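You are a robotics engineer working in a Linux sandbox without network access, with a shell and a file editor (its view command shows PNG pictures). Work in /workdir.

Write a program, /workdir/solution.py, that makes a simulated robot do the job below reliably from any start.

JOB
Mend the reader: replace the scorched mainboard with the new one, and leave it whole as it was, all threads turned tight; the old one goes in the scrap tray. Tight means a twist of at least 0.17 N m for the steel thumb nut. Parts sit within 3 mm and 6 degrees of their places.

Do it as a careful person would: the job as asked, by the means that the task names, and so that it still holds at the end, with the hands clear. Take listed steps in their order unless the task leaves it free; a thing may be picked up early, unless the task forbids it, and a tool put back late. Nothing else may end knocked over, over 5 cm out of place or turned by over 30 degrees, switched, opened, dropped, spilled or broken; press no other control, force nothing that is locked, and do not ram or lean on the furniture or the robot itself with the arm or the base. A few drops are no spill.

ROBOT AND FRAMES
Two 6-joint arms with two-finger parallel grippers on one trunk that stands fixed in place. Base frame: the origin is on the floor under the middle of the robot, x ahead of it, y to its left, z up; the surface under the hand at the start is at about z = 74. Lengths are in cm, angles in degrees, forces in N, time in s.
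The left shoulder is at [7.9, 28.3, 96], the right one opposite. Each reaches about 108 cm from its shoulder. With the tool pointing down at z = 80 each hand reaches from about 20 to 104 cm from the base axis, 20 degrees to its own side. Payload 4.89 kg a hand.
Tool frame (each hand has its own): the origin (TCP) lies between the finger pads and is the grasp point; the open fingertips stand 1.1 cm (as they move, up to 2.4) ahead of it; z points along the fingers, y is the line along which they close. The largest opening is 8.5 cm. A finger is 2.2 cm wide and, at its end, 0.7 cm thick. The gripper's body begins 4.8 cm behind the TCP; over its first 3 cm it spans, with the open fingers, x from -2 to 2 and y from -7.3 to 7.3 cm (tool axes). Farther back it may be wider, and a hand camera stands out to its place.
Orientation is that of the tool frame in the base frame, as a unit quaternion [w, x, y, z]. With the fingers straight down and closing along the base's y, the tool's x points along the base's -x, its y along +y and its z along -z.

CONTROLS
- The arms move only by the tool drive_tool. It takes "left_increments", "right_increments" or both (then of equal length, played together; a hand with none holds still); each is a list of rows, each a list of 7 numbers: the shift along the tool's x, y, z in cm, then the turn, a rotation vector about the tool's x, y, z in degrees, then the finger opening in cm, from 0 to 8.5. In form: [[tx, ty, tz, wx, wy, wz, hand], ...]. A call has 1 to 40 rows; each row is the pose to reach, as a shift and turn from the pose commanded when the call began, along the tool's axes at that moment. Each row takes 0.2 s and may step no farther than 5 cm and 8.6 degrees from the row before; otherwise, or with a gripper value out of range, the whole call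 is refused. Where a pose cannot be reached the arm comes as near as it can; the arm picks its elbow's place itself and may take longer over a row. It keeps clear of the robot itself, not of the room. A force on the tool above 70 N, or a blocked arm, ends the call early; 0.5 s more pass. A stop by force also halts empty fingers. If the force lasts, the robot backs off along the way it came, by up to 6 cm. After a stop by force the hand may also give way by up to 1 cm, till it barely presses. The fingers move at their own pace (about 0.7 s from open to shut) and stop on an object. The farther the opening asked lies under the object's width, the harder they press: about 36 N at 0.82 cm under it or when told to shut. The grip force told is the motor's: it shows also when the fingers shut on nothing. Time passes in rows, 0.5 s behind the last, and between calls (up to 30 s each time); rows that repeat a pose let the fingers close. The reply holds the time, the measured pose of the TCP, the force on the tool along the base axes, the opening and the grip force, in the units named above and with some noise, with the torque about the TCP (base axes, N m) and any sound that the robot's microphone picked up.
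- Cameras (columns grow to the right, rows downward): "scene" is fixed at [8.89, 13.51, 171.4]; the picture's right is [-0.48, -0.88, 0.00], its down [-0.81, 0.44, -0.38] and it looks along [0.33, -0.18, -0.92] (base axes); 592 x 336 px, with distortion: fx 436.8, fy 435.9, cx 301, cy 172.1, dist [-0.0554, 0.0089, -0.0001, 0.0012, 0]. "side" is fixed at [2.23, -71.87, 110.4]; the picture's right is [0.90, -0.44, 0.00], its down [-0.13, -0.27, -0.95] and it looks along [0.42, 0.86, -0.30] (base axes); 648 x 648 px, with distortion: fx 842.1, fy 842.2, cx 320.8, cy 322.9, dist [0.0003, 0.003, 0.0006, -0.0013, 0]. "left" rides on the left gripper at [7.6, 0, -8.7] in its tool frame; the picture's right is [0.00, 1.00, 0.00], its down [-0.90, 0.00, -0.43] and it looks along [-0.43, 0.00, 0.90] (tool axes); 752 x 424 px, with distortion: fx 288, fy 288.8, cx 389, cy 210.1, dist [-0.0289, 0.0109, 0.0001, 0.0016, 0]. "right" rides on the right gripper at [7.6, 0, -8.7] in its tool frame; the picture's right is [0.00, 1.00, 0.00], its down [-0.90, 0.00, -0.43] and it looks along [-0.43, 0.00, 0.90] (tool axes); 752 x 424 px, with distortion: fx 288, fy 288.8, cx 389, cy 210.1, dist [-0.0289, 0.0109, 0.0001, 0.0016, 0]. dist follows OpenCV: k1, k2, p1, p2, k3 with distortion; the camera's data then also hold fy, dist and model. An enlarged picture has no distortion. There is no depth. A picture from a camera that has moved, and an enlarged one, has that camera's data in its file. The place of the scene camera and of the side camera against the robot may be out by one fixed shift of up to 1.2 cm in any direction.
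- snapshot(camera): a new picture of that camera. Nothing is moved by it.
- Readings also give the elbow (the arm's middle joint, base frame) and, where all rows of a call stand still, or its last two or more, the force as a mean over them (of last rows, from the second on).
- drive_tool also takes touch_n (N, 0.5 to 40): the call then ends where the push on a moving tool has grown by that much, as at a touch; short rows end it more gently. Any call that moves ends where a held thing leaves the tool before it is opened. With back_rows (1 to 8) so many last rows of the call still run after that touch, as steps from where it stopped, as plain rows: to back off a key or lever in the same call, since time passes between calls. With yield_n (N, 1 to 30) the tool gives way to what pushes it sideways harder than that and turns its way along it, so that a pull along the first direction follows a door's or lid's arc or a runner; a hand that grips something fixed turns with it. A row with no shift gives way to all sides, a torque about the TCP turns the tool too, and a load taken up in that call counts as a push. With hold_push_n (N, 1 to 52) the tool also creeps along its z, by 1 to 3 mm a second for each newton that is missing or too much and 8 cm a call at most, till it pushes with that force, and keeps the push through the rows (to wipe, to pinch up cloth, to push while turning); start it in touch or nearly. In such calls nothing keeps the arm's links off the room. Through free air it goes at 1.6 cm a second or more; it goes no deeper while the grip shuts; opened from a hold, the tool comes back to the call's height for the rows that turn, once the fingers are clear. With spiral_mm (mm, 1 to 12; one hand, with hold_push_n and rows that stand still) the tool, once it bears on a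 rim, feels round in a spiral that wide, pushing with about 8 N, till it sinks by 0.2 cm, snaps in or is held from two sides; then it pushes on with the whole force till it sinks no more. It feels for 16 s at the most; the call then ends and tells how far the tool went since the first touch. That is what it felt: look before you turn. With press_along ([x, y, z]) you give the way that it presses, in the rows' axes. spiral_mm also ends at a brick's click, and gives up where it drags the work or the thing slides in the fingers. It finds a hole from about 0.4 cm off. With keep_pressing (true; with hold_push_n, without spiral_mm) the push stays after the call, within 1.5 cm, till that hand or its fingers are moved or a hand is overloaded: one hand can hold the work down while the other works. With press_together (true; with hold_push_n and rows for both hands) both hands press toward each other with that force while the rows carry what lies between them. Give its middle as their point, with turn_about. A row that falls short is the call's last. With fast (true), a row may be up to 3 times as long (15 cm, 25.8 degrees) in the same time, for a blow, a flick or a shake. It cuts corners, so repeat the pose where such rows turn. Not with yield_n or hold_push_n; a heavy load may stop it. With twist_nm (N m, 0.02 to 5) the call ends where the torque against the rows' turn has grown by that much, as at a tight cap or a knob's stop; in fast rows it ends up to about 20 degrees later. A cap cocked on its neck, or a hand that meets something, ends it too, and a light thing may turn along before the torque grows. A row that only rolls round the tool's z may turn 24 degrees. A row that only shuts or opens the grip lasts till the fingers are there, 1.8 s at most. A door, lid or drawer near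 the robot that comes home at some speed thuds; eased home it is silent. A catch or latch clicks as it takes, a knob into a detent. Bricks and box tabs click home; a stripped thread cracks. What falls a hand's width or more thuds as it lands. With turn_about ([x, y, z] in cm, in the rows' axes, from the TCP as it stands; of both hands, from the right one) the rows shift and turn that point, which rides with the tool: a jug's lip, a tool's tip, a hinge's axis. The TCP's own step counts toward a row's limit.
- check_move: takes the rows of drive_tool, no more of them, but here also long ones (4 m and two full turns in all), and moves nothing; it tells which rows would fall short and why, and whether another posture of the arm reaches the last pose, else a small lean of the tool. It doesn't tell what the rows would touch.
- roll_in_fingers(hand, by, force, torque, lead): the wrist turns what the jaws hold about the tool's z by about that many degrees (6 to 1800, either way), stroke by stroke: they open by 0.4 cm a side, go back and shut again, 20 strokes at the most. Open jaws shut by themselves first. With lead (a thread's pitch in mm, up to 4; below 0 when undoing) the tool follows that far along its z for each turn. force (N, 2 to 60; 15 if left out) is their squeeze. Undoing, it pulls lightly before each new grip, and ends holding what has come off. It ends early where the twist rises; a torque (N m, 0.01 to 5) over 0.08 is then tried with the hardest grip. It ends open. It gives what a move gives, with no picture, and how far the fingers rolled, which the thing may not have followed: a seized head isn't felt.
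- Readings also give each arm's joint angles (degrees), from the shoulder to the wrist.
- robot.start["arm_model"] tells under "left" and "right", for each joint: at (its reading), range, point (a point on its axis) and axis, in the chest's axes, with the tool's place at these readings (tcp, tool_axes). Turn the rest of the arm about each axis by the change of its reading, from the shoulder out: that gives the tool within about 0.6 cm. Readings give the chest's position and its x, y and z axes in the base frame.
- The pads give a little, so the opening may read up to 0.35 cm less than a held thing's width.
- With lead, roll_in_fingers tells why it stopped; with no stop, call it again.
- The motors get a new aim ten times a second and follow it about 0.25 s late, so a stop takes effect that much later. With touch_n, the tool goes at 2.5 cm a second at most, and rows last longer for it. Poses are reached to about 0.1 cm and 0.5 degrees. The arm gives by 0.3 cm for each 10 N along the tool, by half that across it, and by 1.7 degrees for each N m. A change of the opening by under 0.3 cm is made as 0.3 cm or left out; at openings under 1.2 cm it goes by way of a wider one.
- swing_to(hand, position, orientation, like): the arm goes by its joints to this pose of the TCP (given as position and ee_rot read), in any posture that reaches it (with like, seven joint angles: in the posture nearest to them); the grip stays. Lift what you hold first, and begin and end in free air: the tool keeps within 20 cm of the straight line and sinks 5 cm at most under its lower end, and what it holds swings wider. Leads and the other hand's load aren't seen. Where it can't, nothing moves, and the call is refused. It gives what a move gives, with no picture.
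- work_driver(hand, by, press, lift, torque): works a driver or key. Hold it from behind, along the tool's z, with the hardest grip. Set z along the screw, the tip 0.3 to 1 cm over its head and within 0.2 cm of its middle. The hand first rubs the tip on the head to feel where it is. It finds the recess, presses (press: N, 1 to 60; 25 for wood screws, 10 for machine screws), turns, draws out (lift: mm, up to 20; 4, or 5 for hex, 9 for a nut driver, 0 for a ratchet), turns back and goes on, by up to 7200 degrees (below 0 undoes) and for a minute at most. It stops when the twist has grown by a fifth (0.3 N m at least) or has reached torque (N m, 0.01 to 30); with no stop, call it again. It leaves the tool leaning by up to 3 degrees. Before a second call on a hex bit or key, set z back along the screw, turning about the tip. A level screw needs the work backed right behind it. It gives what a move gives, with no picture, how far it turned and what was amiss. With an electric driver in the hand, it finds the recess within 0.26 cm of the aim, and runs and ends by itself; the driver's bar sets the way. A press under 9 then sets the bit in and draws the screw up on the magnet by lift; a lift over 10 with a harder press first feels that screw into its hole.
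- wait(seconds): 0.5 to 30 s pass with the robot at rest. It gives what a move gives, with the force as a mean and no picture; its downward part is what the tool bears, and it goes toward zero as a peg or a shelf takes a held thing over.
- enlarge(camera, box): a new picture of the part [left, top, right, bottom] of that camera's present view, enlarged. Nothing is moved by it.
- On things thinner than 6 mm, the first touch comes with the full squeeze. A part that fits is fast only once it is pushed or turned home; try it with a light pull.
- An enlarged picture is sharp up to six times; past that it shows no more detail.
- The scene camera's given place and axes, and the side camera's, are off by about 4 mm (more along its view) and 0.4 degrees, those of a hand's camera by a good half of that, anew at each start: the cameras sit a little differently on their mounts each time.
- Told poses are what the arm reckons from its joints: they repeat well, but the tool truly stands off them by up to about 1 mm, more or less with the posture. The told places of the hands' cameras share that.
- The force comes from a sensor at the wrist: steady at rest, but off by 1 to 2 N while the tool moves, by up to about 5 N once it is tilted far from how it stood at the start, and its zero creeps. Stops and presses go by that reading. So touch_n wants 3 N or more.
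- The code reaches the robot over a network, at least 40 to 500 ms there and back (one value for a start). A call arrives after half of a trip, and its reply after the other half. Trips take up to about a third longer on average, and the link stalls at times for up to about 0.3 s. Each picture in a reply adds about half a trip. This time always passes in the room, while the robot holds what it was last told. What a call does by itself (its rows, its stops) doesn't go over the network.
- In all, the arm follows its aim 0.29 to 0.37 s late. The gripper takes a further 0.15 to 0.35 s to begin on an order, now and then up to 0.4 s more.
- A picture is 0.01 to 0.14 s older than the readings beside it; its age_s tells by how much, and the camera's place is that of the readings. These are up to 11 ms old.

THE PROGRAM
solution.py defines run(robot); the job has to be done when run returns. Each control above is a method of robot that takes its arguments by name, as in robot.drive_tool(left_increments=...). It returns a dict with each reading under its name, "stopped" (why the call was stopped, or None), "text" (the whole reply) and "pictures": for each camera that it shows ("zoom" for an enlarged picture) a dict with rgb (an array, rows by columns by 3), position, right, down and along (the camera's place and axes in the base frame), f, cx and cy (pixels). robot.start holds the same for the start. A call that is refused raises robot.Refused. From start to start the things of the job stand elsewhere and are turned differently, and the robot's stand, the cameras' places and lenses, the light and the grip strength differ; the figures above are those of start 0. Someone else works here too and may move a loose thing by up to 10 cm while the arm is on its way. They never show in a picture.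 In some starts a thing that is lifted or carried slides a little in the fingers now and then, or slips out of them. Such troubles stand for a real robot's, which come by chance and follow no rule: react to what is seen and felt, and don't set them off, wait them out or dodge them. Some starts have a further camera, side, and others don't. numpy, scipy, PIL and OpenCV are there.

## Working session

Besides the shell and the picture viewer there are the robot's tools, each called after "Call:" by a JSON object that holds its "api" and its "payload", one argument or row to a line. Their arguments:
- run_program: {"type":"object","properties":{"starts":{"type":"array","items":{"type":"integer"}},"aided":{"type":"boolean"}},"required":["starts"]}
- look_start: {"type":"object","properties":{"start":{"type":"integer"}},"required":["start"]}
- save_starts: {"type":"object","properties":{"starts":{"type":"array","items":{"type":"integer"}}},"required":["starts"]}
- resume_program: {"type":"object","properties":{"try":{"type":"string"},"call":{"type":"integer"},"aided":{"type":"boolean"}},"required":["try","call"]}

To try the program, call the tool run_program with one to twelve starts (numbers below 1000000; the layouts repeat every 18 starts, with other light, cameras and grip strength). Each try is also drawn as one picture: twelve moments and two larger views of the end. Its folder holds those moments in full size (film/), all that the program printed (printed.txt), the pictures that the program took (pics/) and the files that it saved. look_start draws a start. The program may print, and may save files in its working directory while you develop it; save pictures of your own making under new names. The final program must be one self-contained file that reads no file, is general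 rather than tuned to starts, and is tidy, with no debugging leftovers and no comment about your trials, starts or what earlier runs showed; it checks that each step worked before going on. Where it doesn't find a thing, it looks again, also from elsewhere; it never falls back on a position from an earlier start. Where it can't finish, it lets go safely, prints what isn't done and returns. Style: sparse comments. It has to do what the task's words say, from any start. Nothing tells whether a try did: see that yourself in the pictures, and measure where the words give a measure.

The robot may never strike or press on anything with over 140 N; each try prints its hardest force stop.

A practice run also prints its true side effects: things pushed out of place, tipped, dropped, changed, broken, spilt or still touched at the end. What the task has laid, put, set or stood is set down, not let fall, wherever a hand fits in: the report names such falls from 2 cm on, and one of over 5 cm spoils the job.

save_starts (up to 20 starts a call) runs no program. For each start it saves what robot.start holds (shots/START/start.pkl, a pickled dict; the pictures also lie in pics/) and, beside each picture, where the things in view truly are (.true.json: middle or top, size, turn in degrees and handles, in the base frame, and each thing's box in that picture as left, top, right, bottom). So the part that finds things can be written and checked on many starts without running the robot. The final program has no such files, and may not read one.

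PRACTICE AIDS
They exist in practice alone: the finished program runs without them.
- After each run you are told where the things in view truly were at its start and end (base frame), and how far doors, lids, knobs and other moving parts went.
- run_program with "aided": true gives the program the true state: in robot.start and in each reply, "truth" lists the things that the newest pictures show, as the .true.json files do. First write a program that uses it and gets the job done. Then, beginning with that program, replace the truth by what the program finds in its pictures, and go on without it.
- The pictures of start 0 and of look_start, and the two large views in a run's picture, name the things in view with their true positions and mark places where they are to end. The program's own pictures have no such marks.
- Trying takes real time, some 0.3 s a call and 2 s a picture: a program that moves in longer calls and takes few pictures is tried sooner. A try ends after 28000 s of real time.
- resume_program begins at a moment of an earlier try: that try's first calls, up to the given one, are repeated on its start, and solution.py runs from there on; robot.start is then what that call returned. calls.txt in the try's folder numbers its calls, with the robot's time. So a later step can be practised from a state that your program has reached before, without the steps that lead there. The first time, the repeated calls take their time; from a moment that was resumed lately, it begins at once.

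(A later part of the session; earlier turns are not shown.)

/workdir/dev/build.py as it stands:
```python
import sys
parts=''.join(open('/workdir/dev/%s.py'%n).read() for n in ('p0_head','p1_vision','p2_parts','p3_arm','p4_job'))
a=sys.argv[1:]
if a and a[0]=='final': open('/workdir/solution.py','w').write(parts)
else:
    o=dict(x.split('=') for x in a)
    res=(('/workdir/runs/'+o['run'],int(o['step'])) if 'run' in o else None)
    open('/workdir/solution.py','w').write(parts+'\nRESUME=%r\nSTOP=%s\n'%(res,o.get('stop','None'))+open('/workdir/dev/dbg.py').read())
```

```bash
cd /workdir; ls runs/014_start1 | head -50 | tr '\n' ' '; cut -c1-200 runs/014_start1/log.txt
```

```text
calls.txt film film.png free.png k0008_cover.pkl k0017_nut.pkl k0019_nut.pkl k0043_heldnut.pkl log.txt pics printed.txt solution.py state1.pkl v0008_cover.jpg v0017_nut.jpg v0019_nut.jpg v0043_held.jpg [   0    0.0] ===== 0 find the parts
[   0    0.0] survey
[   1    3.6]     l 10  [ 41.94  46.04 101.97] w-28 t0.3 gap 8.52 0.0 F [0.4, -0.4, -0.1] T [0.05, 0.06, 0.0]  
[   2    6.3]     r 9  [ 42.04 -26.97 101.97] w-3 t0.1 gap 8.52 0.0 F [0.0, 0.3, 0.1] T [-0.03, -0.01, 0.0]  
[   5    6.3]       search (44, 42) 76.0 (63.15 10.65 76.00 y72.0 t0.0) 0.72
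[   5    6.3]       search (44, 42) 76.0 (63.15 10.65 76.00 y72.0 t0.0) 0.72
[   5    6.3]       search (44, 42) 74.0 (50.55 -18.60 74.00 y90.0 t0.0) 0.99
[   5    6.3]       search (44, 42) 74.0 (50.55 -18.60 74.00 y90.0 t0.0) 0.99
[   5    6.3]       search (44, 42) 75.4 (74.10 -17.70 75.40 y-84.0 t0.0) 0.72
[   5    6.3]       search (44, 42) 75.4 (74.10 -17.70 75.40 y-84.0 t0.0) 0.69
[   5    6.3]    -> leaflet (80.80 4.80 74.00 y-87.0 t0.0) ('cover', '(63.15 10.65 76.00 y72.0 t0.0)') ('scrap tray', '(50.55 -18.60 74.00 y90.0 t0.0)') ('new board', '(74.10 -17.70 75.40 y-84.0 t0.0)
[   5    6.3] reserve_spot cover
[   5    6.3] choose cover  
[   5    6.3]    -> left 7 [63.15 10.65 80.44] w-1 t0 stretch 54.5 room 15.4
[   5    6.3]    -> (49.00 32.00 74.00 y72.0 t0.0)
[   5    6.3] reserve_spot clamp bar
[   5    6.3] choose clamp bar  
[   5    6.3]    -> left 35 [63.15 10.65 79.25] w-91 t0 stretch 54.3 room 12.5
[   5    6.3]    -> (67.00 35.00 74.00 y72.0 t0.0)
[   5    6.3] reserve_spot first thumb nut
[   5    6.3] choose first thumb nut  
[   5    6.3]    -> left 5 [61.26  4.85 80.77] w-41 t0 stretch 56.0 room 15.3
[   5    6.3]    -> (47.00 12.00 74.00 y72.0 t0.0)
[   5    6.3] reserve_spot second thumb nut
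[   5    6.3] choose second thumb nut  
[   5    6.3]    -> left 6 [65.04 16.45 80.77] w-7 t0 stretch 53.7 room 13.6
[   5    6.3]    -> (80.00 35.00 74.00 y72.0 t0.0)
[   6   15.2] ===== 1 take off the first thumb nut
[   6   15.2] park first thumb nut
[   6   15.2] choose first thumb nut  
[   6   15.2]    -> left 5 [61.26  4.85 80.77] w-41 t0 stretch 56.0 room 15.3
[   6   15.2] find left cover 
[   7   20.0]     l 19  [63.4  10.27 85.93] w-46 t0.3 gap 3.52 0.0 F [-0.2, 0.0, 0.0] T [-0.02, -0.02, -0.01]  
[   7   20.0] measure left cover 
[   8   20.0]       refine level 0.3 (63.39 9.67 76.00 y70.6 t0.0) 1.00
[   8   20.0]       refine loose 0.3 (63.39 9.65 75.94 y70.6 t0.3) 1.00
[   8   20.0]    -> cover (63.39 9.67 76.00 y70.6 t0.0) from (63.15 10.65 76.00 y72.0 t0.0)
[   8   20.0] calibrate left cover
[   9   27.3]     l 29  [64.01 11.58 85.98] w88 t0.4 gap 3.52 0.1 F [0.3, -0.5, -0.1] T [0.07, 0.05, -0.01]  
[  11   32.7]     l 20  [68.35 12.27 86.05] w-3 t0.2 gap 3.52 0.1 F [-0.3, -1.0, -0.1] T [0.14, -0.03, -0.01]  
[  13   35.2]     l 6  [65.93  4.68 92.93] w3 t0.4 gap 3.52 0.0 F [0.2, -0.2, 0.3] T [0.03, 0.05, -0.01]  
[  15   40.6]     l 20  [62.83  7.71 86.  ] w-89 t0.4 gap 3.52 0.1 F [0.4, -0.4, 0.2] T [0.04, 0.07, 0.01]  
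[  16   40.6]    -> mount [-0.005 -0.002 -0.092 -0.079  0.185 -0.031] (63.44 9.68 76.00 y70.7 t0.0)
[  16   40.6] measure left first thumb nut 
[  17   40.6]       refine level 0.3 (61.40 3.87 78.00 y70.6 t0.0) 0.89
[  17   40.6]       refine loose 0.3 (61.44 3.99 78.18 y70.6 t0.2) 0.89
[  17   40.6]    -> first thumb nut (61.40 3.87 78.00 y70.6 t0.0) from (61.42 3.92 78.00 y70.7 t0.0)
[  17   40.6] pick left first thumb nut 
[  17   40.6] reach_round left first thumb nut 
[  17   40.6] choose first thumb nut  
[  17   40.6]    -> left 4 [61.4   3.87 80.77] w-86 t0 stretch 56.6 room 15.1
[  18   43.5]     l 4  [61.37  3.8  82.7 ] w-86 t0.3 gap 3.52 0.0 F [0.1, 0.0, 0.0] T [-0.01, 0.04, -0.01]  
[  18   43.5] measure left first thumb nut 
[  19   43.5]       refine level 0.3 (61.41 3.90 78.00 y70.7 t0.0) 0.83
[  19   43.5]       refine loose 0.3 (61.44 4.01 78.17 y70.8 t0.9) 0.83
[  19   43.5]    -> first thumb nut (61.41 3.90 78.00 y70.7 t0.0) from (61.40 3.87 78.00 y70.6 t0.0)
[  20   45.4]     l 2  [61.38  3.96 82.73] w-87 t0.2 gap 3.52 0.1 F [0.0, -0.2, 0.3] T [0.02, 0.0, -0.01]  
[  21   46.8]     l 2  [61.44  3.87 82.7 ] w-86 t0.2 gap 3.52 0.0 F [-0.1, -0.1, -0.1] T [0.0, -0.01, 0.0]  
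[  22   49.5]     l 9 {'touch_n': 5} [61.46  3.91 80.78] w-86 t0.1 gap 3.52 0.0 F [0.3, 0.1, 0.4] T [-0.02, 0.06, -0.01]  
[  22   49.5] unscrew left first thumb nut
[  23   53.4]     l 7  [61.41  3.94 80.8 ] w-160 t0.0 gap 2.33 41.2 F [-0.5, -0.5, 0.2] T [0.23, -0.07, -0.03]  
[  24   55.9]     l 8 {'hold_push_n': 12} [61.42  3.91 80.79] w-140 t0.1 gap 2.33 41.7 F [-3.3, 1.4, 13.3] T [0.1, 0.12, -0.03]  
[  25   60.0]     l 4  [61.43  3.92 80.36] w-160 t0.0 gap 2.35 41.3 F [-0.9, -0.1, 4.8] T [0.08, 0.07, -0.04]  
[  26   63.9]     l 14  [61.42  3.96 80.5 ] w160 t0.1 gap 2.35 41.1 F [-1.6, 3.8, 5.0] T [0.05, 0.07, -0.03]  
[  27   70.3]     l 17  [61.41  3.9  80.67] w-160 t0.1 gap 2.35 41.4 F [0.1, -0.2, 0.0] T [0.02, 0.03, -0.02]  
[  28   74.0]     l 14  [61.38  3.94 80.76] w160 t0.2 gap 2.35 41.0 F [-2.3, 1.8, 0.5] T [0.03, 0.0, -0.02]  
[  29   80.5]     l 17  [61.42  3.9  80.96] w-160 t0.3 gap 2.33 41.0 F [-0.1, -0.1, -0.1] T [0.04, 0.0, -0.02]  
[  30   84.5]     l 14  [61.43  3.93 81.05] w160 t0.2 gap 2.33 41.2 F [-0.4, -0.4, -0.3] T [0.04, -0.01, -0.03]  
[  31   90.8]     l 17  [61.44  3.93 81.  ] w-160 t0.4 gap 2.4 41.0 F [-0.3, -0.5, -0.6] T [0.08, 0.01, -0.01]  
[  32   94.7]     l 14  [61.45  3.91 81.09] w160 t0.4 gap 2.4 40.8 F [0.3, -0.4, -0.1] T [0.04, 0.05, -0.04]  
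[  33  100.9]     l 17  [61.48  3.9  81.12] w-160 t0.3 gap 2.35 41.3 F [-0.4, -0.5, 0.0] T [0.07, -0.03, -0.03]  
[  34  104.7]     l 14  [61.46  3.88 81.2 ] w160 t0.0 gap 2.35 41.2 F [0.1, 0.1, 0.6] T [0.0, -0.03, -0.02]  
[  35  111.1]     l 17  [61.44  3.91 81.21] w-160 t0.3 gap 2.33 40.6 F [-0.3, -0.3, 0.6] T [0.04, -0.04, -0.03]  
[  36  114.9]     l 14  [61.42  3.91 81.3 ] w160 t0.2 gap 2.33 40.5 F [0.2, -0.2, -0.2] T [0.0, 0.04, -0.06]  
[  37  116.3]     l 6 {'touch_n': 3} [61.42  3.91 81.3 ] w160 t0.2 gap 2.33 41.5 F [-0.9, 0.0, 0.2] T [0.01, -0.04, -0.04] stopped in row 3 (left hand): the force on the tool changed by as much as was
[  38  122.6]     l 17  [61.44  3.91 81.32] w-160 t0.4 gap 2.4 41.2 F [-0.2, 0.0, 0.1] T [0.02, -0.01, -0.02]  
[  39  126.3]     l 14  [61.42  3.91 81.38] w160 t0.3 gap 2.4 41.6 F [-0.7, -0.6, 0.5] T [0.07, -0.08, 0.0]  
[  40  128.5]     l 6 {'touch_n': 3} [61.41  3.9  81.9 ] w160 t0.3 gap 2.4 40.8 F [-0.4, -0.2, -0.5] T [0.03, -0.05, -0.01]  
[  41  130.2]     l 4 {'touch_n': 7} [61.41  3.89 83.06] w160 t0.3 gap 2.4 41.4 F [-0.3, -0.2, -0.3] T [0.05, -0.04, -0.01]  
[  42  134.3]     l 16  [47.88 16.15 83.05] w95 t0.4 gap 2.4 41.3 F [0.0, -0.4, -0.2] T [0.05, -0.01, 0.0]  
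[  42  134.3] gauge left
[  43  134.3]       refine held 0.3 (47.83 16.42 80.01 y78.9 t3.7) 0.80
[  43  134.3]    -> hold change [ 0.3   0.03 -0.29] [ 0.  -3.8  0. ]
[  44  134.3] set_down left 
[  45  137.3]     l 6  [46.99 11.9  83.34] w98 t3.6 gap 2.4 40.6 F [-0.4, -0.1, -0.3] T [0.03, -0.04, -0.01]  
[  46  141.7]     l 17 {'touch_n': 5} [47.   11.85 77.78] w98 t3.8 gap 2.4 41.2 F [-0.1, 0.1, 0.2] T [-0.03, -0.02, 0.01]  
[  47  144.7]     l 15 {'touch_n': 4} [46.97 11.9  76.82] w98 t3.8 gap 2.4 41.9 F [-0.1, -0.4, 1.1] T [0.05, -0.01, 0.01] stopped in row 11 (left hand): the force on the tool changed by as much as was
[  48  146.2]     l 1  [46.96 11.9  76.82] w98 t3.8 gap 3.48 0.0 F [-0.2, -0.3, 0.3] T [0.03, -0.03, 0.01]  
[  49  148.2]     l 5  [46.95 11.91 82.83] w98 t3.8 gap 3.48 0.0 F [-0.3, -0.2, -0.1] T [0.02, -0.03, -0.02]  
[  49  148.2] withdraw
[  50  149.4]     l 1  [46.95 11.91 82.81] w98 t3.7 gap 3.48 0.1 F [0.1, -0.2, 0.4] T [0.02, 0.02, -0.02]  
[  51  150.5]     r 1  [ 42.03 -26.96 101.97] w-3 t0.1 gap 8.52 0.1 F [0.1, 0.6, 0.4] T [-0.08, 0.01, 0.01]  
[  52  155.1]     l 18  [ 41.96  46.   101.96] w-28 t0.3 gap 3.48 0.0 F [-0.3, -0.3, -0.2] T [0.04, -0.04, 0.0]  
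[  52  155.1] withdraw
[  53  156.2]     l 1  [ 41.96  45.99 101.96] w-28 t0.4 gap 3.48 0.0 F [-0.3, -0.2, 0.3] T [0.03, -0.05, 0.0]  
[  54  157.4]     r 1  [ 42.04 -26.96 101.97] w-3 t0.1 gap 8.52 0.0 F [0.1, 0.8, 0.4] T [-0.1, 0.0, 0.01]  
```

```bash
cd /workdir/dev && wc -l p*.py dbg.py build.py && cat p0_head.py p1_vision.py
```

```text
   75 p0_head.py
  273 p1_vision.py
  136 p2_parts.py
  233 p3_arm.py
  634 p4_job.py
  118 dbg.py
    8 build.py
 1477 total
"""Replace the scorched mainboard of the reader. Lengths in cm, angles in degrees."""
from functools import partial
from itertools import product

import cv2
import numpy as np
from scipy.ndimage import gaussian_filter1d, map_coordinates
from scipy.optimize import least_squares
from scipy.spatial.transform import Rotation

UP = np.array([0.0, 0.0, 1.0])
TABLE = 74.0


class Trouble(Exception):
    """A step that could not be done."""


# ---------------------------------------------------------------- poses

def frame(at=(0, 0, 0), yaw=0.0, rot=None):
    pose = np.eye(4)
    pose[:3, :3] = turn(UP * yaw) if rot is None else rot
    pose[:3, 3] = at
    return pose


def turn(vector):
    return Rotation.from_rotvec(vector, degrees=True).as_matrix()


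def rotvec(rot):
    return Rotation.from_matrix(rot).as_rotvec(degrees=True)


def apply(pose, points):
    return np.asarray(points, float) @ pose[:3, :3].T + pose[:3, 3]


def inverse(pose):
    return np.linalg.inv(pose)


def shifted(pose, by):
    return frame(pose[:3, 3] + by, rot=pose[:3, :3])


def raised(pose, by):
    return shifted(pose, UP * by)


def nudged(pose, change):
    return pose @ frame(change[:3], rot=turn(change[3:6]))


def heading(pose):
    return float(np.degrees(np.arctan2(pose[1, 0], pose[0, 0])))


def tilt(pose):
    return float(np.degrees(np.arccos(np.clip(abs(pose[2, 2]), 0, 1))))


def wrap(angle):
    return (angle + 180.0) % 360.0 - 180.0


def levelled(pose, z):
    return frame([*pose[:2, 3], z], heading(pose))


def apart(a, b):
    return float(np.linalg.norm(a[:2, 3] - b[:2, 3]))


# ---------------------------------------------------------------- pictures

MAT_COLOUR = np.array([0.78, 1.05, 1.17]) * 110
BRIGHT = np.array([0.34, 0.33, 0.33])
YELLOW = np.array([0.5, 0.3, -0.8])
GREEN = np.array([-0.2, 1.2, -1.0])
WARM = np.array([1.2, 0.0, -0.8])
STEEL = np.array([0.8, -0.7, 0.7])
RED = np.array([1.0, -0.5, -0.5])


def white_balance(rgb, otherwise=np.ones(3)):
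    pixels = rgb[::2, ::2].reshape(-1, 3).astype(float)
    light = pixels.mean(1)
    mat = pixels[(pixels[:, 2] - pixels[:, 0] > 0.18 * light) & (light > 45)]
    return MAT_COLOUR / np.median(mat, 0) if len(mat) > 0.04 * len(pixels) else otherwise


def ramp(value, low, high):
    return np.clip((value - low) / (high - low), 0, 1)


def colour_classes(rgb):
    light = rgb.mean(-1)
    r, g, b = np.moveaxis(rgb / (light[..., None] + 4), -1, 0)
    yellow = ramp(g - b, 0.45, 0.65) * ramp(light, 30, 50)
    mat = ramp(b - r, 0.16, 0.28) * ramp(light, 35, 50) * ramp(light, 175, 155)
    neutral = ramp(abs(b - r), 0.24, 0.14) * ramp(abs(g - b), 0.2, 0.1)
    return {
        'mat': mat,
        'yellow': yellow,
        'red': ramp(r - g, 0.45, 0.7) * ramp(g - b, -0.12, -0.04),
        'green': ramp(g - b, 0.06, 0.16) * ramp(r - g, 0.22, 0.12) * (1 - yellow) * ramp(light, 55, 75),
        'dark': ramp(light, 85, 55) * ramp(abs(b - r), 0.4, 0.25),
        'white': neutral * ramp(light, 135, 165),
        'grey': neutral * ramp(light, 35, 55),
    }


def shaded(points, eye, pose, boxes):
    """Which points lie behind one of the boxes (given in pose), seen from the eye."""
    hidden = np.zeros(points.shape[:-1], bool)
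    local = inverse(pose)
    start = apply(local, eye)
    ray = apply(local, points) - start
    ray[abs(ray) < 1e-9] = 1e-9
    for low, high in boxes:
        a, b = (np.array(low) - start) / ray, (np.array(high) - start) / ray
        enter, leave = np.minimum(a, b).max(-1), np.maximum(a, b).min(-1)
        hidden |= (enter < leave) & (enter < 0.995) & (leave > 0)
    return hidden


class View:
    """A picture with its camera, and the things known to stand in the way."""

    def __init__(self, picture, gain, mount=np.zeros(6), screens=()):
        self.rgb = (picture['rgb'] * gain).astype(np.float32)
        axes = np.stack([picture['right'], picture['down'], picture['along']], 1)
        self.told = frame(picture['position'], rot=Rotation.from_matrix(axes).as_matrix())
        self.pose = nudged(self.told, mount)
        self.focus = np.array([picture['f'], picture.get('fy', picture['f'])])
        self.centre = np.array([picture['cx'], picture['cy']])
        self.dist = picture.get('dist', np.zeros(5))
        self.screens = list(screens)
        self.size = np.array(self.rgb.shape[1::-1])

    @property
    def eye(self):
        return self.pose[:3, 3]

    def project(self, points, pose=None):
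        local = apply(inverse(self.pose if pose is None else pose), points)
        x, y = np.moveaxis(local[..., :2] / np.maximum(local[..., 2:], 0.1), -1, 0)
        k1, k2, p1, p2, k3 = self.dist
        r = np.minimum(x * x + y * y, 3.0)
        scale = 1 + r * (k1 + r * (k2 + r * k3))
        x, y = x * scale + 2 * p1 * x * y + p2 * (r + 2 * x * x), y * scale + p1 * (r + 2 * y * y) + 2 * p2 * x * y
        return np.stack([x, y], -1) * self.focus + self.centre

    def sees(self, points):
        pixels = self.project(points)
        seen = ((pixels > 2) & (pixels < self.size - 3)).all(-1)
        for pose, boxes in self.screens:
            seen &= ~shaded(points, self.eye, pose, boxes)
        return seen

    def classes_at(self, points):
        """Colour classes at a grid of points, all zero where they are not seen."""
        pixels = self.project(points).astype(np.float32)
        step = np.median(np.linalg.norm(np.diff(pixels, axis=0), axis=-1)) if len(pixels) > 1 else 1.0
        source = cv2.GaussianBlur(self.rgb, (0, 0), np.clip(0.35 * step, 0.6, 4.0))
        seen = self.sees(points)
        found = colour_classes(cv2.remap(source, pixels[..., 0], pixels[..., 1], cv2.INTER_LINEAR))
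        found['seen'] = seen
        return {name: (value * seen).astype(np.float32) for name, value in found.items()}


def plane_grid(centre, half, step, z):
    xs, ys = (c + np.arange(-h, h + step / 2, step) for c, h in zip(centre, np.broadcast_to(half, 2)))
    x, y = np.meshgrid(xs, ys, indexing='ij')
    return np.stack([x, y, np.full_like(x, z)], -1)


# ---------------------------------------------------------------- edges

class Edge:
    """Points along a level outline that runs anticlockwise round its face.

    tint: the colour that the face has more of than its surround; wall: depth of the side below it
    (None leaves out the side that faces the camera); reach: how far off it can be told from others.
    """

    def __init__(self, corners, z, tint, wall=0.0, reach=2.0, spacing=0.3, trim=0.2, closed=True):
        corners = np.array(corners, float)
        ends = np.roll(corners, -1, 0)
        points, tangents = [], []
        for a, b in list(zip(corners, ends))[:None if closed else -1]:
            length = np.linalg.norm(b - a)
            count = max(1, int((length - 2 * trim) / spacing))
            for s in trim + (np.arange(count) + 0.5) / count * (length - 2 * trim):
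                points.append([*(a + (b - a) * s / length), z])
                tangents.append([*((b - a) / length), 0.0])
        self.points, self.tangents = np.array(points), np.array(tangents)
        self.outward = np.cross(self.tangents, UP)
        self.tint, self.wall, self.reach = tint, wall, reach

    def visible(self, eye):
        facing = ((eye - self.points) * self.outward).sum(1) > 0
        if self.wall is None:
            return self.points[~facing], self.tangents[~facing]
        return self.points - np.outer(facing, UP) * self.wall, self.tangents


def rectangle(hx, hy, cx=0.0, cy=0.0):
    return [(cx - hx, cy - hy), (cx + hx, cy - hy), (cx + hx, cy + hy), (cx - hx, cy + hy)]


def ring(radius, z, tint, centre=(0, 0), count=24, **options):
    angles = np.arange(count) * 2 * np.pi / count
    corners = np.stack([np.cos(angles), np.sin(angles)], 1) * radius / np.cos(np.pi / count) + centre
    return Edge(corners, z, tint, spacing=9.0, trim=0.0, **options)


def trace(view, shape, pose, reach):
    """Look across each visible edge point for the colour step that belongs to it."""
    eye = apply(inverse(pose), view.eye)
    found = []
    for edge in shape.edges:
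        if edge.reach < reach:
            continue
        local, tangents = edge.visible(eye)
        keep = view.sees(apply(pose, local)) & ~shaded(local, eye, np.eye(4), shape.screens)
        if not keep.any():
            continue
        local, tangents = local[keep], tangents[keep]
        pixels = view.project(apply(pose, local))
        along = view.project(apply(pose, local + 0.01 * tangents)) - pixels
        along /= np.linalg.norm(along, axis=1, keepdims=True)
        normal = np.stack([-along[:, 1], along[:, 0]], 1)
        scale = view.focus[0] / np.linalg.norm(local - eye, axis=1)
        span = max(3.0, reach * float(np.median(scale)))
        blur = max(1.0, span / 14)
        steps = np.arange(-np.ceil(span + 2), np.ceil(span + 2) + 0.1, 0.5)
        grid = (pixels[:, None, None] + normal[:, None, None] * steps[:, None, None]
                + along[:, None, None] * np.linspace(-2, 2, 5)[:, None])
        channel = view.rgb @ edge.tint.astype(np.float32)
        profile = map_coordinates(channel, [grid[..., 1], grid[..., 0]], order=1, mode='nearest').mean(-1)
        drop = -gaussian_filter1d(profile, 2 * blur, axis=1, order=1, mode='nearest') * 5 * blur
        peak = np.zeros_like(drop, bool)
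        peak[:, 1:-1] = (drop[:, 1:-1] >= drop[:, :-2]) & (drop[:, 1:-1] > drop[:, 2:])
        merit = np.where(peak, np.sqrt(np.maximum(drop, 0)) * np.exp(-0.5 * (steps / span) ** 2), 0)
        best = np.clip(merit.argmax(1), 1, len(steps) - 2)
        before, top, after = (drop[np.arange(len(best)), best + k] for k in (-1, 0, 1))
        offset = steps[best] + 0.25 * (before - after) / np.minimum(before - 2 * top + after, -1e-6)
        weight = ramp(top, 3, 12) * (merit.max(1) > 0)
        found.append(np.column_stack([local, pixels + normal * np.nan_to_num(offset)[:, None], normal, scale, weight]))
    return np.vstack(found) if found else np.zeros((0, 9))


def misfit(view, marks, pose, camera=None):
    """Distance, in cm at the part, between traced edges and the model's."""
    pixels = view.project(apply(pose, marks[:, :3]), camera)
    return ((pixels - marks[:, 3:5]) * marks[:, 5:7]).sum(1) / marks[:, 7]


def robust(error, weight, scale):
    return weight * np.sign(error) * np.sqrt(np.log1p((error / scale) ** 2))


def support(view, shape, pose):
    """The share of the visible edge points that the picture bears out, and their number."""
    marks = trace(view, shape, pose, 0.08)
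    if len(marks) < 12:
        return 0.0, len(marks)
    near = abs(misfit(view, marks, pose)) < np.maximum(0.045, 1.0 / marks[:, 7])
    return float((near & (marks[:, 8] > 0.4)).mean()), len(marks)


LEVEL = (9, 9, 1e-4, 1e-3, 1e-3, 90)
LOOSE = (9, 9, 2.0, 10, 10, 90)


def refine(views, shape, guess, freedom=LEVEL, reach=0.9):
    """Fit a part's edges; freedom is how far each of the six pose numbers may stray."""
    freedom = np.array(freedom, float)
    pivot = frame(UP * shape.face)
    x = np.zeros(6)

    def posed(values):
        return nudged(guess @ pivot, values * freedom) @ inverse(pivot)

    for span in [r for r in (1.5, 0.9, 0.5, 0.3) if r <= reach] + [0.2, 0.12, 0.08]:
        marks = [trace(view, shape, posed(x), span) for view in views]
        if sum(len(m) for m in marks) < 12:
            return posed(x), 0.0
        scale = max(0.015, span / 5)

        def errors(values):
            pose = posed(values)
            parts = [robust(misfit(view, m, pose), m[:, 8], scale) for view, m in zip(views, marks)]
            return np.concatenate(parts + [values * 3])

        x = least_squares(errors, x, x_scale='jac', max_nfev=25).x
    shares = np.array([support(view, shape, posed(x)) for view in views])
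    return posed(x), float(shares[:, 0] @ shares[:, 1] / max(shares[:, 1].sum(), 1))


def fit_mount(views, shape, guess):
    """Find how a hand camera really sits, from views of one part lying level at a known height."""
    spread = np.array([9, 9, 90, 0.3, 0.3, 0.3, 0.3, 0.3, 0.3])
    x = np.zeros(9)
    for span in (0.9, 0.5, 0.2, 0.12, 0.08):
        marks = [trace(view, shape, guess @ frame([*x[:2], 0], x[2]), span) for view in views]

        def errors(values):
            pose = guess @ frame([*values[:2], 0], values[2])
            parts = [robust(misfit(view, m, pose, nudged(view.told, values[3:])), m[:, 8], max(0.015, span / 5))
                     for view, m in zip(views, marks)]
            return np.concatenate(parts + [values / spread * 2])

        x = least_squares(errors, x, x_scale='jac', max_nfev=25).x
        for view in views:
            view.pose = nudged(view.told, x[3:])
    pose = guess @ frame([*x[:2], 0], x[2])
    return x[3:], pose, min(support(view, shape, pose)[0] for view in views)


def search(view, shape, centre, radius, z, count=3):
    """Places near the centre where the colours match a part lying level with its foot at z."""
    step = shape.grain if np.max(radius) < 25 else 1.5 * shape.grain
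    half = int(np.ceil(shape.radius / step)) + 5
    grid = plane_grid(centre[:2], np.array(radius) + half * step, step, z + shape.face)
    classes = view.classes_at(grid)
    local = plane_grid((0, 0), half * step, step, 0.0)
    best, yaws = np.full(grid.shape[:2], -9.0), np.zeros(grid.shape[:2])
    for yaw in np.arange(0, shape.period, 6.0):
        x, y, _ = np.moveaxis(local @ turn(UP * yaw), -1, 0)
        score = 0
        for name, weight, region in shape.patches:
            mask = region(x, y).astype(np.float32)
            score = score + weight * cv2.filter2D(classes[name], -1, mask / mask.sum(), borderType=cv2.BORDER_CONSTANT)
        yaws[score > best] = yaw
        best = np.maximum(best, score)
    best, yaws, grid = (a[half:-half, half:-half] for a in (best, yaws, grid))
    places = []
    for _ in range(count):
        at = np.unravel_index(best.argmax(), best.shape)
        places.append((frame([*grid[at][:2], z], yaws[at]), float(best[at])))
        best[np.linalg.norm(grid - grid[at], axis=-1) < 0.7 * shape.radius] = -9
    return places
```

```bash
cd /workdir/dev && cat p2_parts.py p3_arm.py
```

```text
# ---------------------------------------------------------------- the parts (origin under the middle)

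def within(hx, hy, cx=0.0, cy=0.0):
    return lambda x, y: (abs(x - cx) <= hx) & (abs(y - cy) <= hy)


def band(hx, hy, width):
    return lambda x, y: within(hx + width, hy + width)(x, y) & ~within(hx, hy)(x, y)


def disc(inner, outer):
    return lambda x, y: (np.hypot(x, y) >= inner) & (np.hypot(x, y) <= outer)


def oval(hx, hy, centre, count=28):
    angles = (np.arange(count) + 0.5) * 2 * np.pi / count
    unit = np.stack([np.cos(angles), np.sin(angles)], 1)
    return np.sign(unit) * abs(unit) ** 0.71 * (hx, hy) + centre


class Shape:
    """size: half length, half width and height; face: the height at which its colour patches lie;
    period: the turn after which it looks the same; screens: boxes of it that hide its own edges."""

    def __init__(self, size, face, edges, patches, period, grain, screens=(), boxes=None):
        self.size, self.face, self.edges, self.patches = size, face, edges, patches
        self.period, self.grain, self.screens = period, grain, screens
        self.boxes = boxes or [((-size[0], -size[1], 0.0), size)]
        self.corners = np.array([(x, y, z) for x, y in rectangle(*size[:2]) for z in (0.0, face)])
        self.radius = float(np.hypot(*size[:2]))

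    def distance(self, pose, points):
        """How far points lie outside the footprint, seen from above."""
        outside = abs(apply(inverse(levelled(pose, 0)), points)[..., :2]) - self.size[:2]
        return np.linalg.norm(np.maximum(outside, 0), axis=-1)


STUDS = (-6.1, 6.1)
STUD_TOP = 5.4
STUD_BOXES = [((x - 0.45, -0.45, 2.7), (x + 0.45, 0.45, STUD_TOP + 0.1)) for x in STUDS]

COVER = Shape(
    (7.5, 5.5, 3.6), 2.0,
    [Edge(rectangle(7.5, 5.5), 2.0, YELLOW, wall=2.0, spacing=0.4),
     Edge(rectangle(2.4, 2.6), 3.39, -YELLOW, wall=1.39)]
    + [ring(r + side * 0.083, 3.63, BRIGHT * side, reach=0.12) for r in (0.556, 1.155, 1.754) for side in (-1, 1)],
    [('yellow', 0.55, band(4.4, 3.4, 1.8)), ('yellow', -0.3, within(2, 2)), ('dark', 0.15, within(2, 2)),
     ('yellow', -0.4, band(7.7, 5.7, 1.2)), ('mat', 0.3, band(7.9, 5.9, 1.0))],
    180, 0.3, [((-2.3, -2.5, 2.0), (2.3, 2.5, 3.3))],
    [((-7.6, -5.6, -0.1), (7.6, 5.6, 2.1)), ((-2.4, -2.6, 2.0), (2.4, 2.6, 3.6))])

HOUSING = Shape(
    (7.5, 5.5, STUD_TOP), 2.0,
    [Edge(rectangle(7.5, 5.5), 1.92, WARM, wall=None),
     Edge(rectangle(7.1, 5.1), 1.97, -BRIGHT, reach=0.3, spacing=0.5, trim=0.4)],
    [('grey', 0.55, band(6.0, 4.0, 1.3)), ('mat', -0.4, within(7.3, 5.3)), ('mat', 0.45, band(7.8, 5.8, 1.2))],
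    180, 0.3, STUD_BOXES)

BAR = Shape(
    (6.9, 1.3, 0.8), 0.8,
    [Edge(rectangle(6.9, 1.3), 0.8, BRIGHT, wall=None, spacing=0.2)]
    + [ring(0.37, 0.8, -BRIGHT, (x, 0), 16, reach=0.3) for x in STUDS],
    [('white', 1.0, within(6.7, 1.1)), ('white', -0.8, band(7.1, 1.6, 1.0))],
    180, 0.2)

SPEAKER = (-2.71, -0.86)
BOARD = Shape(
    (4.2, 2.8, 1.05), 0.4,
    [Edge(side, 0.39, GREEN, closed=False, trim=0.0, spacing=0.15)
     for side in ([(3.9, 2.81), (0.6, 2.81)], [(4.21, -2.5), (4.21, 2.5)],
                  [(-3.7, -2.81), (3.9, -2.81)], [(-4.21, 0.7), (-4.21, -2.3)])]
    + [Edge(oval(0.835, 1.335, SPEAKER), 0.92, BRIGHT, trim=0.0, spacing=9.0, reach=0.9)],
    [('green', 0.6, lambda x, y: within(2.4, 2.6, 1.7)(x, y) & ~within(2.2, 1.9, 0.9)(x, y)),
     ('green', 0.15, within(0.6, 1.1, *SPEAKER)), ('green', -0.5, band(4.4, 3.0, 0.8)),
     ('green', -0.15, within(1.4, 0.6, -2.7, 2.1)),
     ('dark', 0.3, lambda x, y: within(1.25, 1.8, *SPEAKER)(x, y) & ~within(0.85, 1.3, *SPEAKER)(x, y))],
    360, 0.2, [((-3.9, -2.5, 0.4), (-1.5, 0.8, 0.85)), ((-1.0, 1.45, 0.4), (0.2, 2.8, 1.05))])

NUT = Shape(
    (1.2, 1.2, 1.5), 1.5,
    [ring(1.19, 1.39, STEEL, count=48), ring(0.35, 1.39, -STEEL, reach=0.3)],
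    [('grey', 1.0, disc(0.45, 1.1)), ('grey', -0.8, disc(1.45, 2.0))],
    1, 0.12)

TRAY = Shape(
    (8.0, 5.75, 2.6), 2.6,
    [Edge(rectangle(8.0, 5.75), 2.6, RED, wall=None, trim=1.2)],
    [('red', 1.0, band(5.5, 3.6, 1.9)), ('red', -0.8, band(8.3, 6.0, 1.2))],
    180, 0.3)



def is_scorched(view, pose):
    classes = view.classes_at(apply(pose, plane_grid((1.0, 0.0), (1.2, 1.2), 0.15, 0.4)))
    return classes['green'].sum() < 0.3 * classes['seen'].sum()


# The leaflet leans on a stand; its origin is the middle of its foot, y points to the back.
SHEET = frame(rot=turn([63.0, 0, 0]))
SHEET_HALF, SHEET_HIGH, STAND_DEEP = 21.0, 29.7, 19.5


def find_leaflet(views):
    """The pose at which paper lies inside the sheet's outline and the mat just outside it."""
    across, upward = np.linspace(-20, 20, 21), np.linspace(1.5, 20, 10)

    def border(margin):
        return [(u, -margin, 0) for u in across] + [(s * (SHEET_HALF + margin), v, 0) for s in (-1, 1) for v in upward]

    probes = []
    for view in views:
        classes = colour_classes(cv2.GaussianBlur(view.rgb, (0, 0), 1.0))
        paper = np.minimum(classes['grey'] + classes['yellow'] + classes['dark'], 1) - 2 * classes['mat']
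        probes += [(view, paper, border(-0.7) + border(-2.5)), (view, classes['mat'], border(0.7) + border(2.5)),
                   (view, 2 * classes['yellow'], [(u, v, 0) for u in across for v in (3, 6, 9)])]

    def best_of(centre, half, step, yaws):
        places = plane_grid(centre, half, step, TABLE).reshape(-1, 1, 3)
        scores = np.zeros((len(yaws), len(places)))
        for row, yaw in zip(scores, yaws):
            for view, layer, points in probes:
                pixels = view.project(places + apply(frame(yaw=yaw) @ SHEET, points)).astype(np.float32)
                row += cv2.remap(layer, pixels[..., 0], pixels[..., 1], cv2.INTER_LINEAR).mean(1)
        i, j = np.unravel_index(scores.argmax(), scores.shape)
        return frame(places[j, 0], yaws[i])

    pose = best_of((78, 0), (42, 42), 2.0, np.arange(-150, -29, 6.0))
    return best_of(pose[:2, 3], 3.0, 0.3, heading(pose) + np.arange(-6, 6.1, 1.0))


def leaflet_distance(leaflet, points):
    local = apply(inverse(leaflet), points)
    before = apply(inverse(SHEET), local)[:, 2]
    outside = np.stack([abs(local[:, 0]) - SHEET_HALF, before, local[:, 1] - STAND_DEEP], 1)
    above = local[:, 2] - SHEET_HIGH * SHEET[2, 1]
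    return np.maximum(np.linalg.norm(np.maximum(outside, 0), axis=1) + np.minimum(outside.max(1), 0), above)


# ---------------------------------------------------------------- the arms

DOWN = np.diag([-1.0, 1.0, -1.0])
CAMERA = frame((7.6, 0, -8.7), rot=turn([0, -25.5, 0]) @ turn(UP * 90))
UPPER_ARM, FOREARM, WRIST_LINK, WRIST_OFFSET, HAND_LENGTH = 42.5, 39.2, 10.0, 13.4, 24.2
REACH = 81.2
WRIST_RANGE = 165.0
CARRY = TABLE + 6.3
FENCE = -51.0


def fingertip(gap):
    """How far the fingertips stand ahead of the TCP."""
    return float(np.interp(gap, [2.4, 4, 5.6, 7, 8.5], [2.42, 2.28, 2.01, 1.67, 1.15]))


def hand_boxes(gap):
    end, half = fingertip(gap), gap / 2
    boxes = [((-3.8, -4.5, -20), (3.8, 4.5, -4.8))]
    for x, inner, outer, back, front in ((1.25, half - 0.05, half + 1.6, end - 4, end + 0.08),
                                         (2.1, min(half, 1.2), 7.5, -6, end - 3.4)):
        boxes += [((-x, inner, back), (x, outer, front)), ((-x, -outer, back), (x, -inner, front))]
    return boxes


def pointing_down(yaw, lean=0.0):
    return turn(UP * yaw) @ DOWN @ turn([0, lean, 0])


def tool_yaw(pose):
    return float(np.degrees(np.arctan2(-pose[0, 1], pose[1, 1])))


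class Arm:
    def __init__(self, robot, side):
        self.robot, self.side = robot, side
        self.sign = 1 if side == 'left' else -1
        self.shoulder = np.array([6.0, 42.0 * self.sign, 96.0])
        self.rest_at = (42.0, 46.0, 102.0) if side == 'left' else (42.0, -27.0, 102.0)
        picture = robot.start['pictures'][side]
        self.gain = white_balance(picture['rgb'])
        self.lens = View(picture, self.gain)
        self.mount, self.calibrated = np.zeros(6), False
        self.leaflet = None
        self.load, self.hold = None, None
        self.read(robot.start)
        self.opening = self.free_opening = min(self.gap, 8.5)

    def read(self, reply):
        w, x, y, z = reply[self.side + '_ee_rot']
        self.pose = frame(reply[self.side + '_position'], rot=Rotation.from_quat([x, y, z, w]).as_matrix())
        self.gap = reply[self.side + '_finger_gap']
        self.squeeze = reply[self.side + '_grasp_force']
        self.torque = np.array(reply[self.side + '_torque'])

    def links(self, pose):
        """The bearing of the arm's plane, the wrist's middle and the forearm's end."""
        wrist = pose[:3, 3] - HAND_LENGTH * pose[:3, 2]
        x, y, _ = wrist - self.shoulder
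        bearing = np.arctan2(y, x) + self.sign * np.arcsin(min(WRIST_OFFSET / np.hypot(x, y), 1))
        normal = np.array([-np.sin(bearing), np.cos(bearing), 0])
        link = np.cross(pose[:3, 2], normal)
        end = wrist - WRIST_LINK * link / np.linalg.norm(link) + self.sign * WRIST_OFFSET * normal
        return float(np.degrees(bearing)), wrist, end

    def stretch(self, pose):
        return float(np.linalg.norm(self.links(pose)[2] - self.shoulder))

    def wrist_angle(self, pose):
        return wrap(tool_yaw(pose) - self.links(pose)[0])

    def with_wrist_at(self, pose, angle):
        return frame(pose[:3, 3], rot=turn(UP * (angle - self.wrist_angle(pose))) @ pose[:3, :3])

    def pulled_in(self, pose):
        inward = (self.shoulder - pose[:3, 3]) * [1, 1, 0]
        while self.stretch(pose) > REACH:
            pose = shifted(pose, 0.3 * inward / np.linalg.norm(inward))
        return pose

    def room(self, pose):
        """The least gap between the arm, with its load, and the leaflet or the fence."""
        _, wrist, end = self.links(pose)
        balls = np.array([(0, -4.5, 0.5, 1.3), (0, 4.5, 0.5, 1.3), (0, -5.1, -4.5, 2.2), (0, 5.1, -4.5, 2.2),
                          (0, 0, -7, 4.2), (0, 0, -13, 4.2), (0, 0, -19, 4.2), (7.9, 0, -10, 3.2)])
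        points = [apply(pose, balls[:, :3]), [wrist, (wrist + end) / 2, end, end + 0.15 * (self.shoulder - end)]]
        if self.load:
            points.append(apply(pose @ self.hold, self.load.shape.corners))
        points = np.vstack(points)
        radii = np.concatenate([balls[:, 3], [5.5, 5.5, 4.5, 4.5], np.zeros(len(points) - len(balls) - 4)])
        return float((np.minimum(leaflet_distance(self.leaflet, points), points[:, 1] - FENCE) - radii).min())

    def lifted(self, pose):
        """The pose, raised till fingers and load pass over all that lies on the table."""
        points = [(x, y, 2.42) for x in (-1.1, 1.1) for y in (-3, 3)]
        if self.load:
            points += list(apply(self.hold, self.load.shape.corners))
        return raised(pose, max(0.0, CARRY - apply(pose, points)[:, 2].min()))

    def grips(self, part):
        return self.squeeze > 5 and abs(self.gap - part.grip.width) < 0.45

    def let_go(self):
        part, self.load = self.load, None
        part.pose, part.holder = self.pose @ self.hold, None

    def drive(self, rows, **options):
        """Play the rows; tell whether a touch or twist that was asked for ended them."""
        try:
            reply = self.robot.drive_tool(**{self.side + '_increments': rows}, **options)
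        except self.robot.Refused as refusal:
            raise Trouble(f'a move was refused: {refusal}')
        self.read(reply)
        if self.load and not self.grips(self.load):
            part = self.load
            self.let_go()
            part.pose = levelled(part.pose, TABLE)
            raise Trouble(f'the {part.name} slipped from the fingers')
        if reply['stopped'] and not options:
            raise Trouble(f'the {self.side} arm was stopped')
        return bool(reply['stopped'])

    def follow(self, poses, **options):
        while poses:
            rows = []
            for pose in poses[:40]:
                step = inverse(self.pose) @ pose
                turned = rotvec(step[:3, :3])
                if np.linalg.norm(turned) > 165:
                    break
                rows.append([*step[:3, 3].tolist(), *turned.tolist(), self.opening])
            if self.drive(rows, **options):
                return True
            poses = poses[len(rows):]
            if poses and np.linalg.norm(poses[0][:3, 3] - self.pose[:3, 3]) > 4.9:
                raise Trouble(f'the {self.side} arm fell short')
        return False

    def course(self, start, goal, step=None):
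        """Poses along a straight line, rolling the way the wrist allows; eased unless a step is given."""
        roll = self.wrist_angle(goal) - self.wrist_angle(start) + self.links(goal)[0] - self.links(start)[0]
        lean = rotvec(turn(-UP * roll) @ goal[:3, :3] @ start[:3, :3].T)
        shift = goal[:3, 3] - start[:3, 3]
        rows = max(np.linalg.norm(shift) / (step or 2.7), (abs(roll) + np.linalg.norm(lean)) / 5.2)
        times = np.linspace(0, 1, int(np.ceil(rows)) + 2)[1:]
        if step is None:
            times = times * times * (3 - 2 * times)
        return [frame(start[:3, 3] + t * shift, rot=turn(UP * roll * t) @ turn(lean * t) @ start[:3, :3]) for t in times]

    def travel(self, goal):
        """Rise clear, and go to the goal or to over it, round the front of the leaflet if need be."""
        start, goal = self.lifted(self.pose), self.pulled_in(self.lifted(goal))
        wanted = min(3.0, self.room(start), self.room(goal)) - 0.2
        best, best_room = None, -np.inf
        for before in (None, 5, 9, 13, 17):
            stops = [self.pose, self.pulled_in(start), goal]
            if before:
                backs = [max(0, before + (inverse(self.leaflet) @ pose)[1, 3]) for pose in stops[1:]]
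                stops[2:2] = [self.pulled_in(shifted(pose, -back * self.leaflet[:3, 1])) for pose, back in zip(stops[1:], backs)]
            path = [pose for a, b in zip(stops, stops[1:]) if not np.allclose(a, b) for pose in self.course(a, b)]
            room = min(self.room(pose) for pose in path + [goal])
            if room > best_room:
                best, best_room = path, room
            if room >= wanted:
                break
        if best_room < min(0.0, self.room(self.pose)) - 0.5:
            raise Trouble(f'the {self.side} arm has no free way')
        self.follow(best + [goal])
        if np.linalg.norm(goal[:3, 3] - self.pose[:3, 3]) > 1.0:
            raise Trouble(f'the {self.side} arm fell short')

    def align(self, goal):
        for _ in range(2):
            error = inverse(self.pose) @ goal
            if np.linalg.norm(error[:3, 3]) < 0.05 and np.linalg.norm(rotvec(error[:3, :3])) < 0.3:
                break
            self.follow(self.course(self.pose, goal, 0.6))

    def feel(self, goal, step, force):
        """Go slowly toward the goal; tell whether something was met."""
        return self.follow(self.course(self.pose, goal, step), touch_n=force)

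    def press_options(self, force):
        return {'hold_push_n': force, 'press_along': (-UP @ self.pose[:3, :3]).tolist()}

    def set_fingers(self, opening):
        self.opening = opening
        self.drive([[0, 0, 0, 0, 0, 0, opening]])

    def roll(self, angle, step, advance=0.0, **options):
        """Turn about the tool's axis, clockwise from above, going ahead by the advance."""
        count = min(40, max(1, int(np.ceil(abs(angle) / step))))
        rows = [[0, 0, advance * k / count, 0, 0, angle * k / count, self.opening] for k in range(1, count + 1)]
        return self.drive(rows, **options)

    def rest(self):
        pose = frame(self.rest_at, rot=DOWN)
        if not self.load and np.linalg.norm(self.pose[:3, 3] - self.rest_at) > 2:
            self.travel(pose)

    def viewpoint(self, shape, pose, rot):
        """A tool pose from which a part is seen whole, clear of the fingers and the load."""
        middle = apply(pose, UP * shape.face)
        tool = frame(middle + UP * (0 if self.load else 8), rot=rot)
        tool = self.lifted(tool)
        camera = tool @ CAMERA
        ray = camera[:3, :3] @ [0, -0.64, 1]
        near = camera[:3, 3] + ray * (middle[2] - camera[2, 3]) / ray[2]
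        ahead = np.cross(rot[:, 1], -UP)
        extent = max(5.4, ((apply(pose, shape.corners) - middle) @ ahead).max())
        return shifted(tool, middle + extent * ahead - near)

    def look(self, points=None, at_load=False):
        """A picture of the hand's camera, enlarged about the points if there are any."""
        if points is None:
            picture = self.robot.snapshot(camera=self.side)['pictures'][self.side]
            self.gain = white_balance(picture['rgb'], self.gain)
        else:
            size = self.lens.size
            pixels = np.clip(self.lens.project(points, self.pose @ CAMERA), 0, size)
            low, high = pixels.min(0) - 22, pixels.max(0) + 22
            half = size * np.clip(((high - low) / size).max(), 0.22, 0.98) / 2
            middle = np.clip((low + high) / 2, half, size - half)
            box = [int(v) for v in (*(middle - half), *(middle + half))]
            picture = self.robot.enlarge(camera=self.side, box=box)['pictures']['zoom']
        view = View(picture, self.gain, self.mount)
        view.tool = view.told @ inverse(CAMERA)
        view.screens = [(view.tool, hand_boxes(self.gap))]
        if self.load and not at_load:
            view.screens.append((view.tool @ self.hold, self.load.shape.boxes))
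        return view
```

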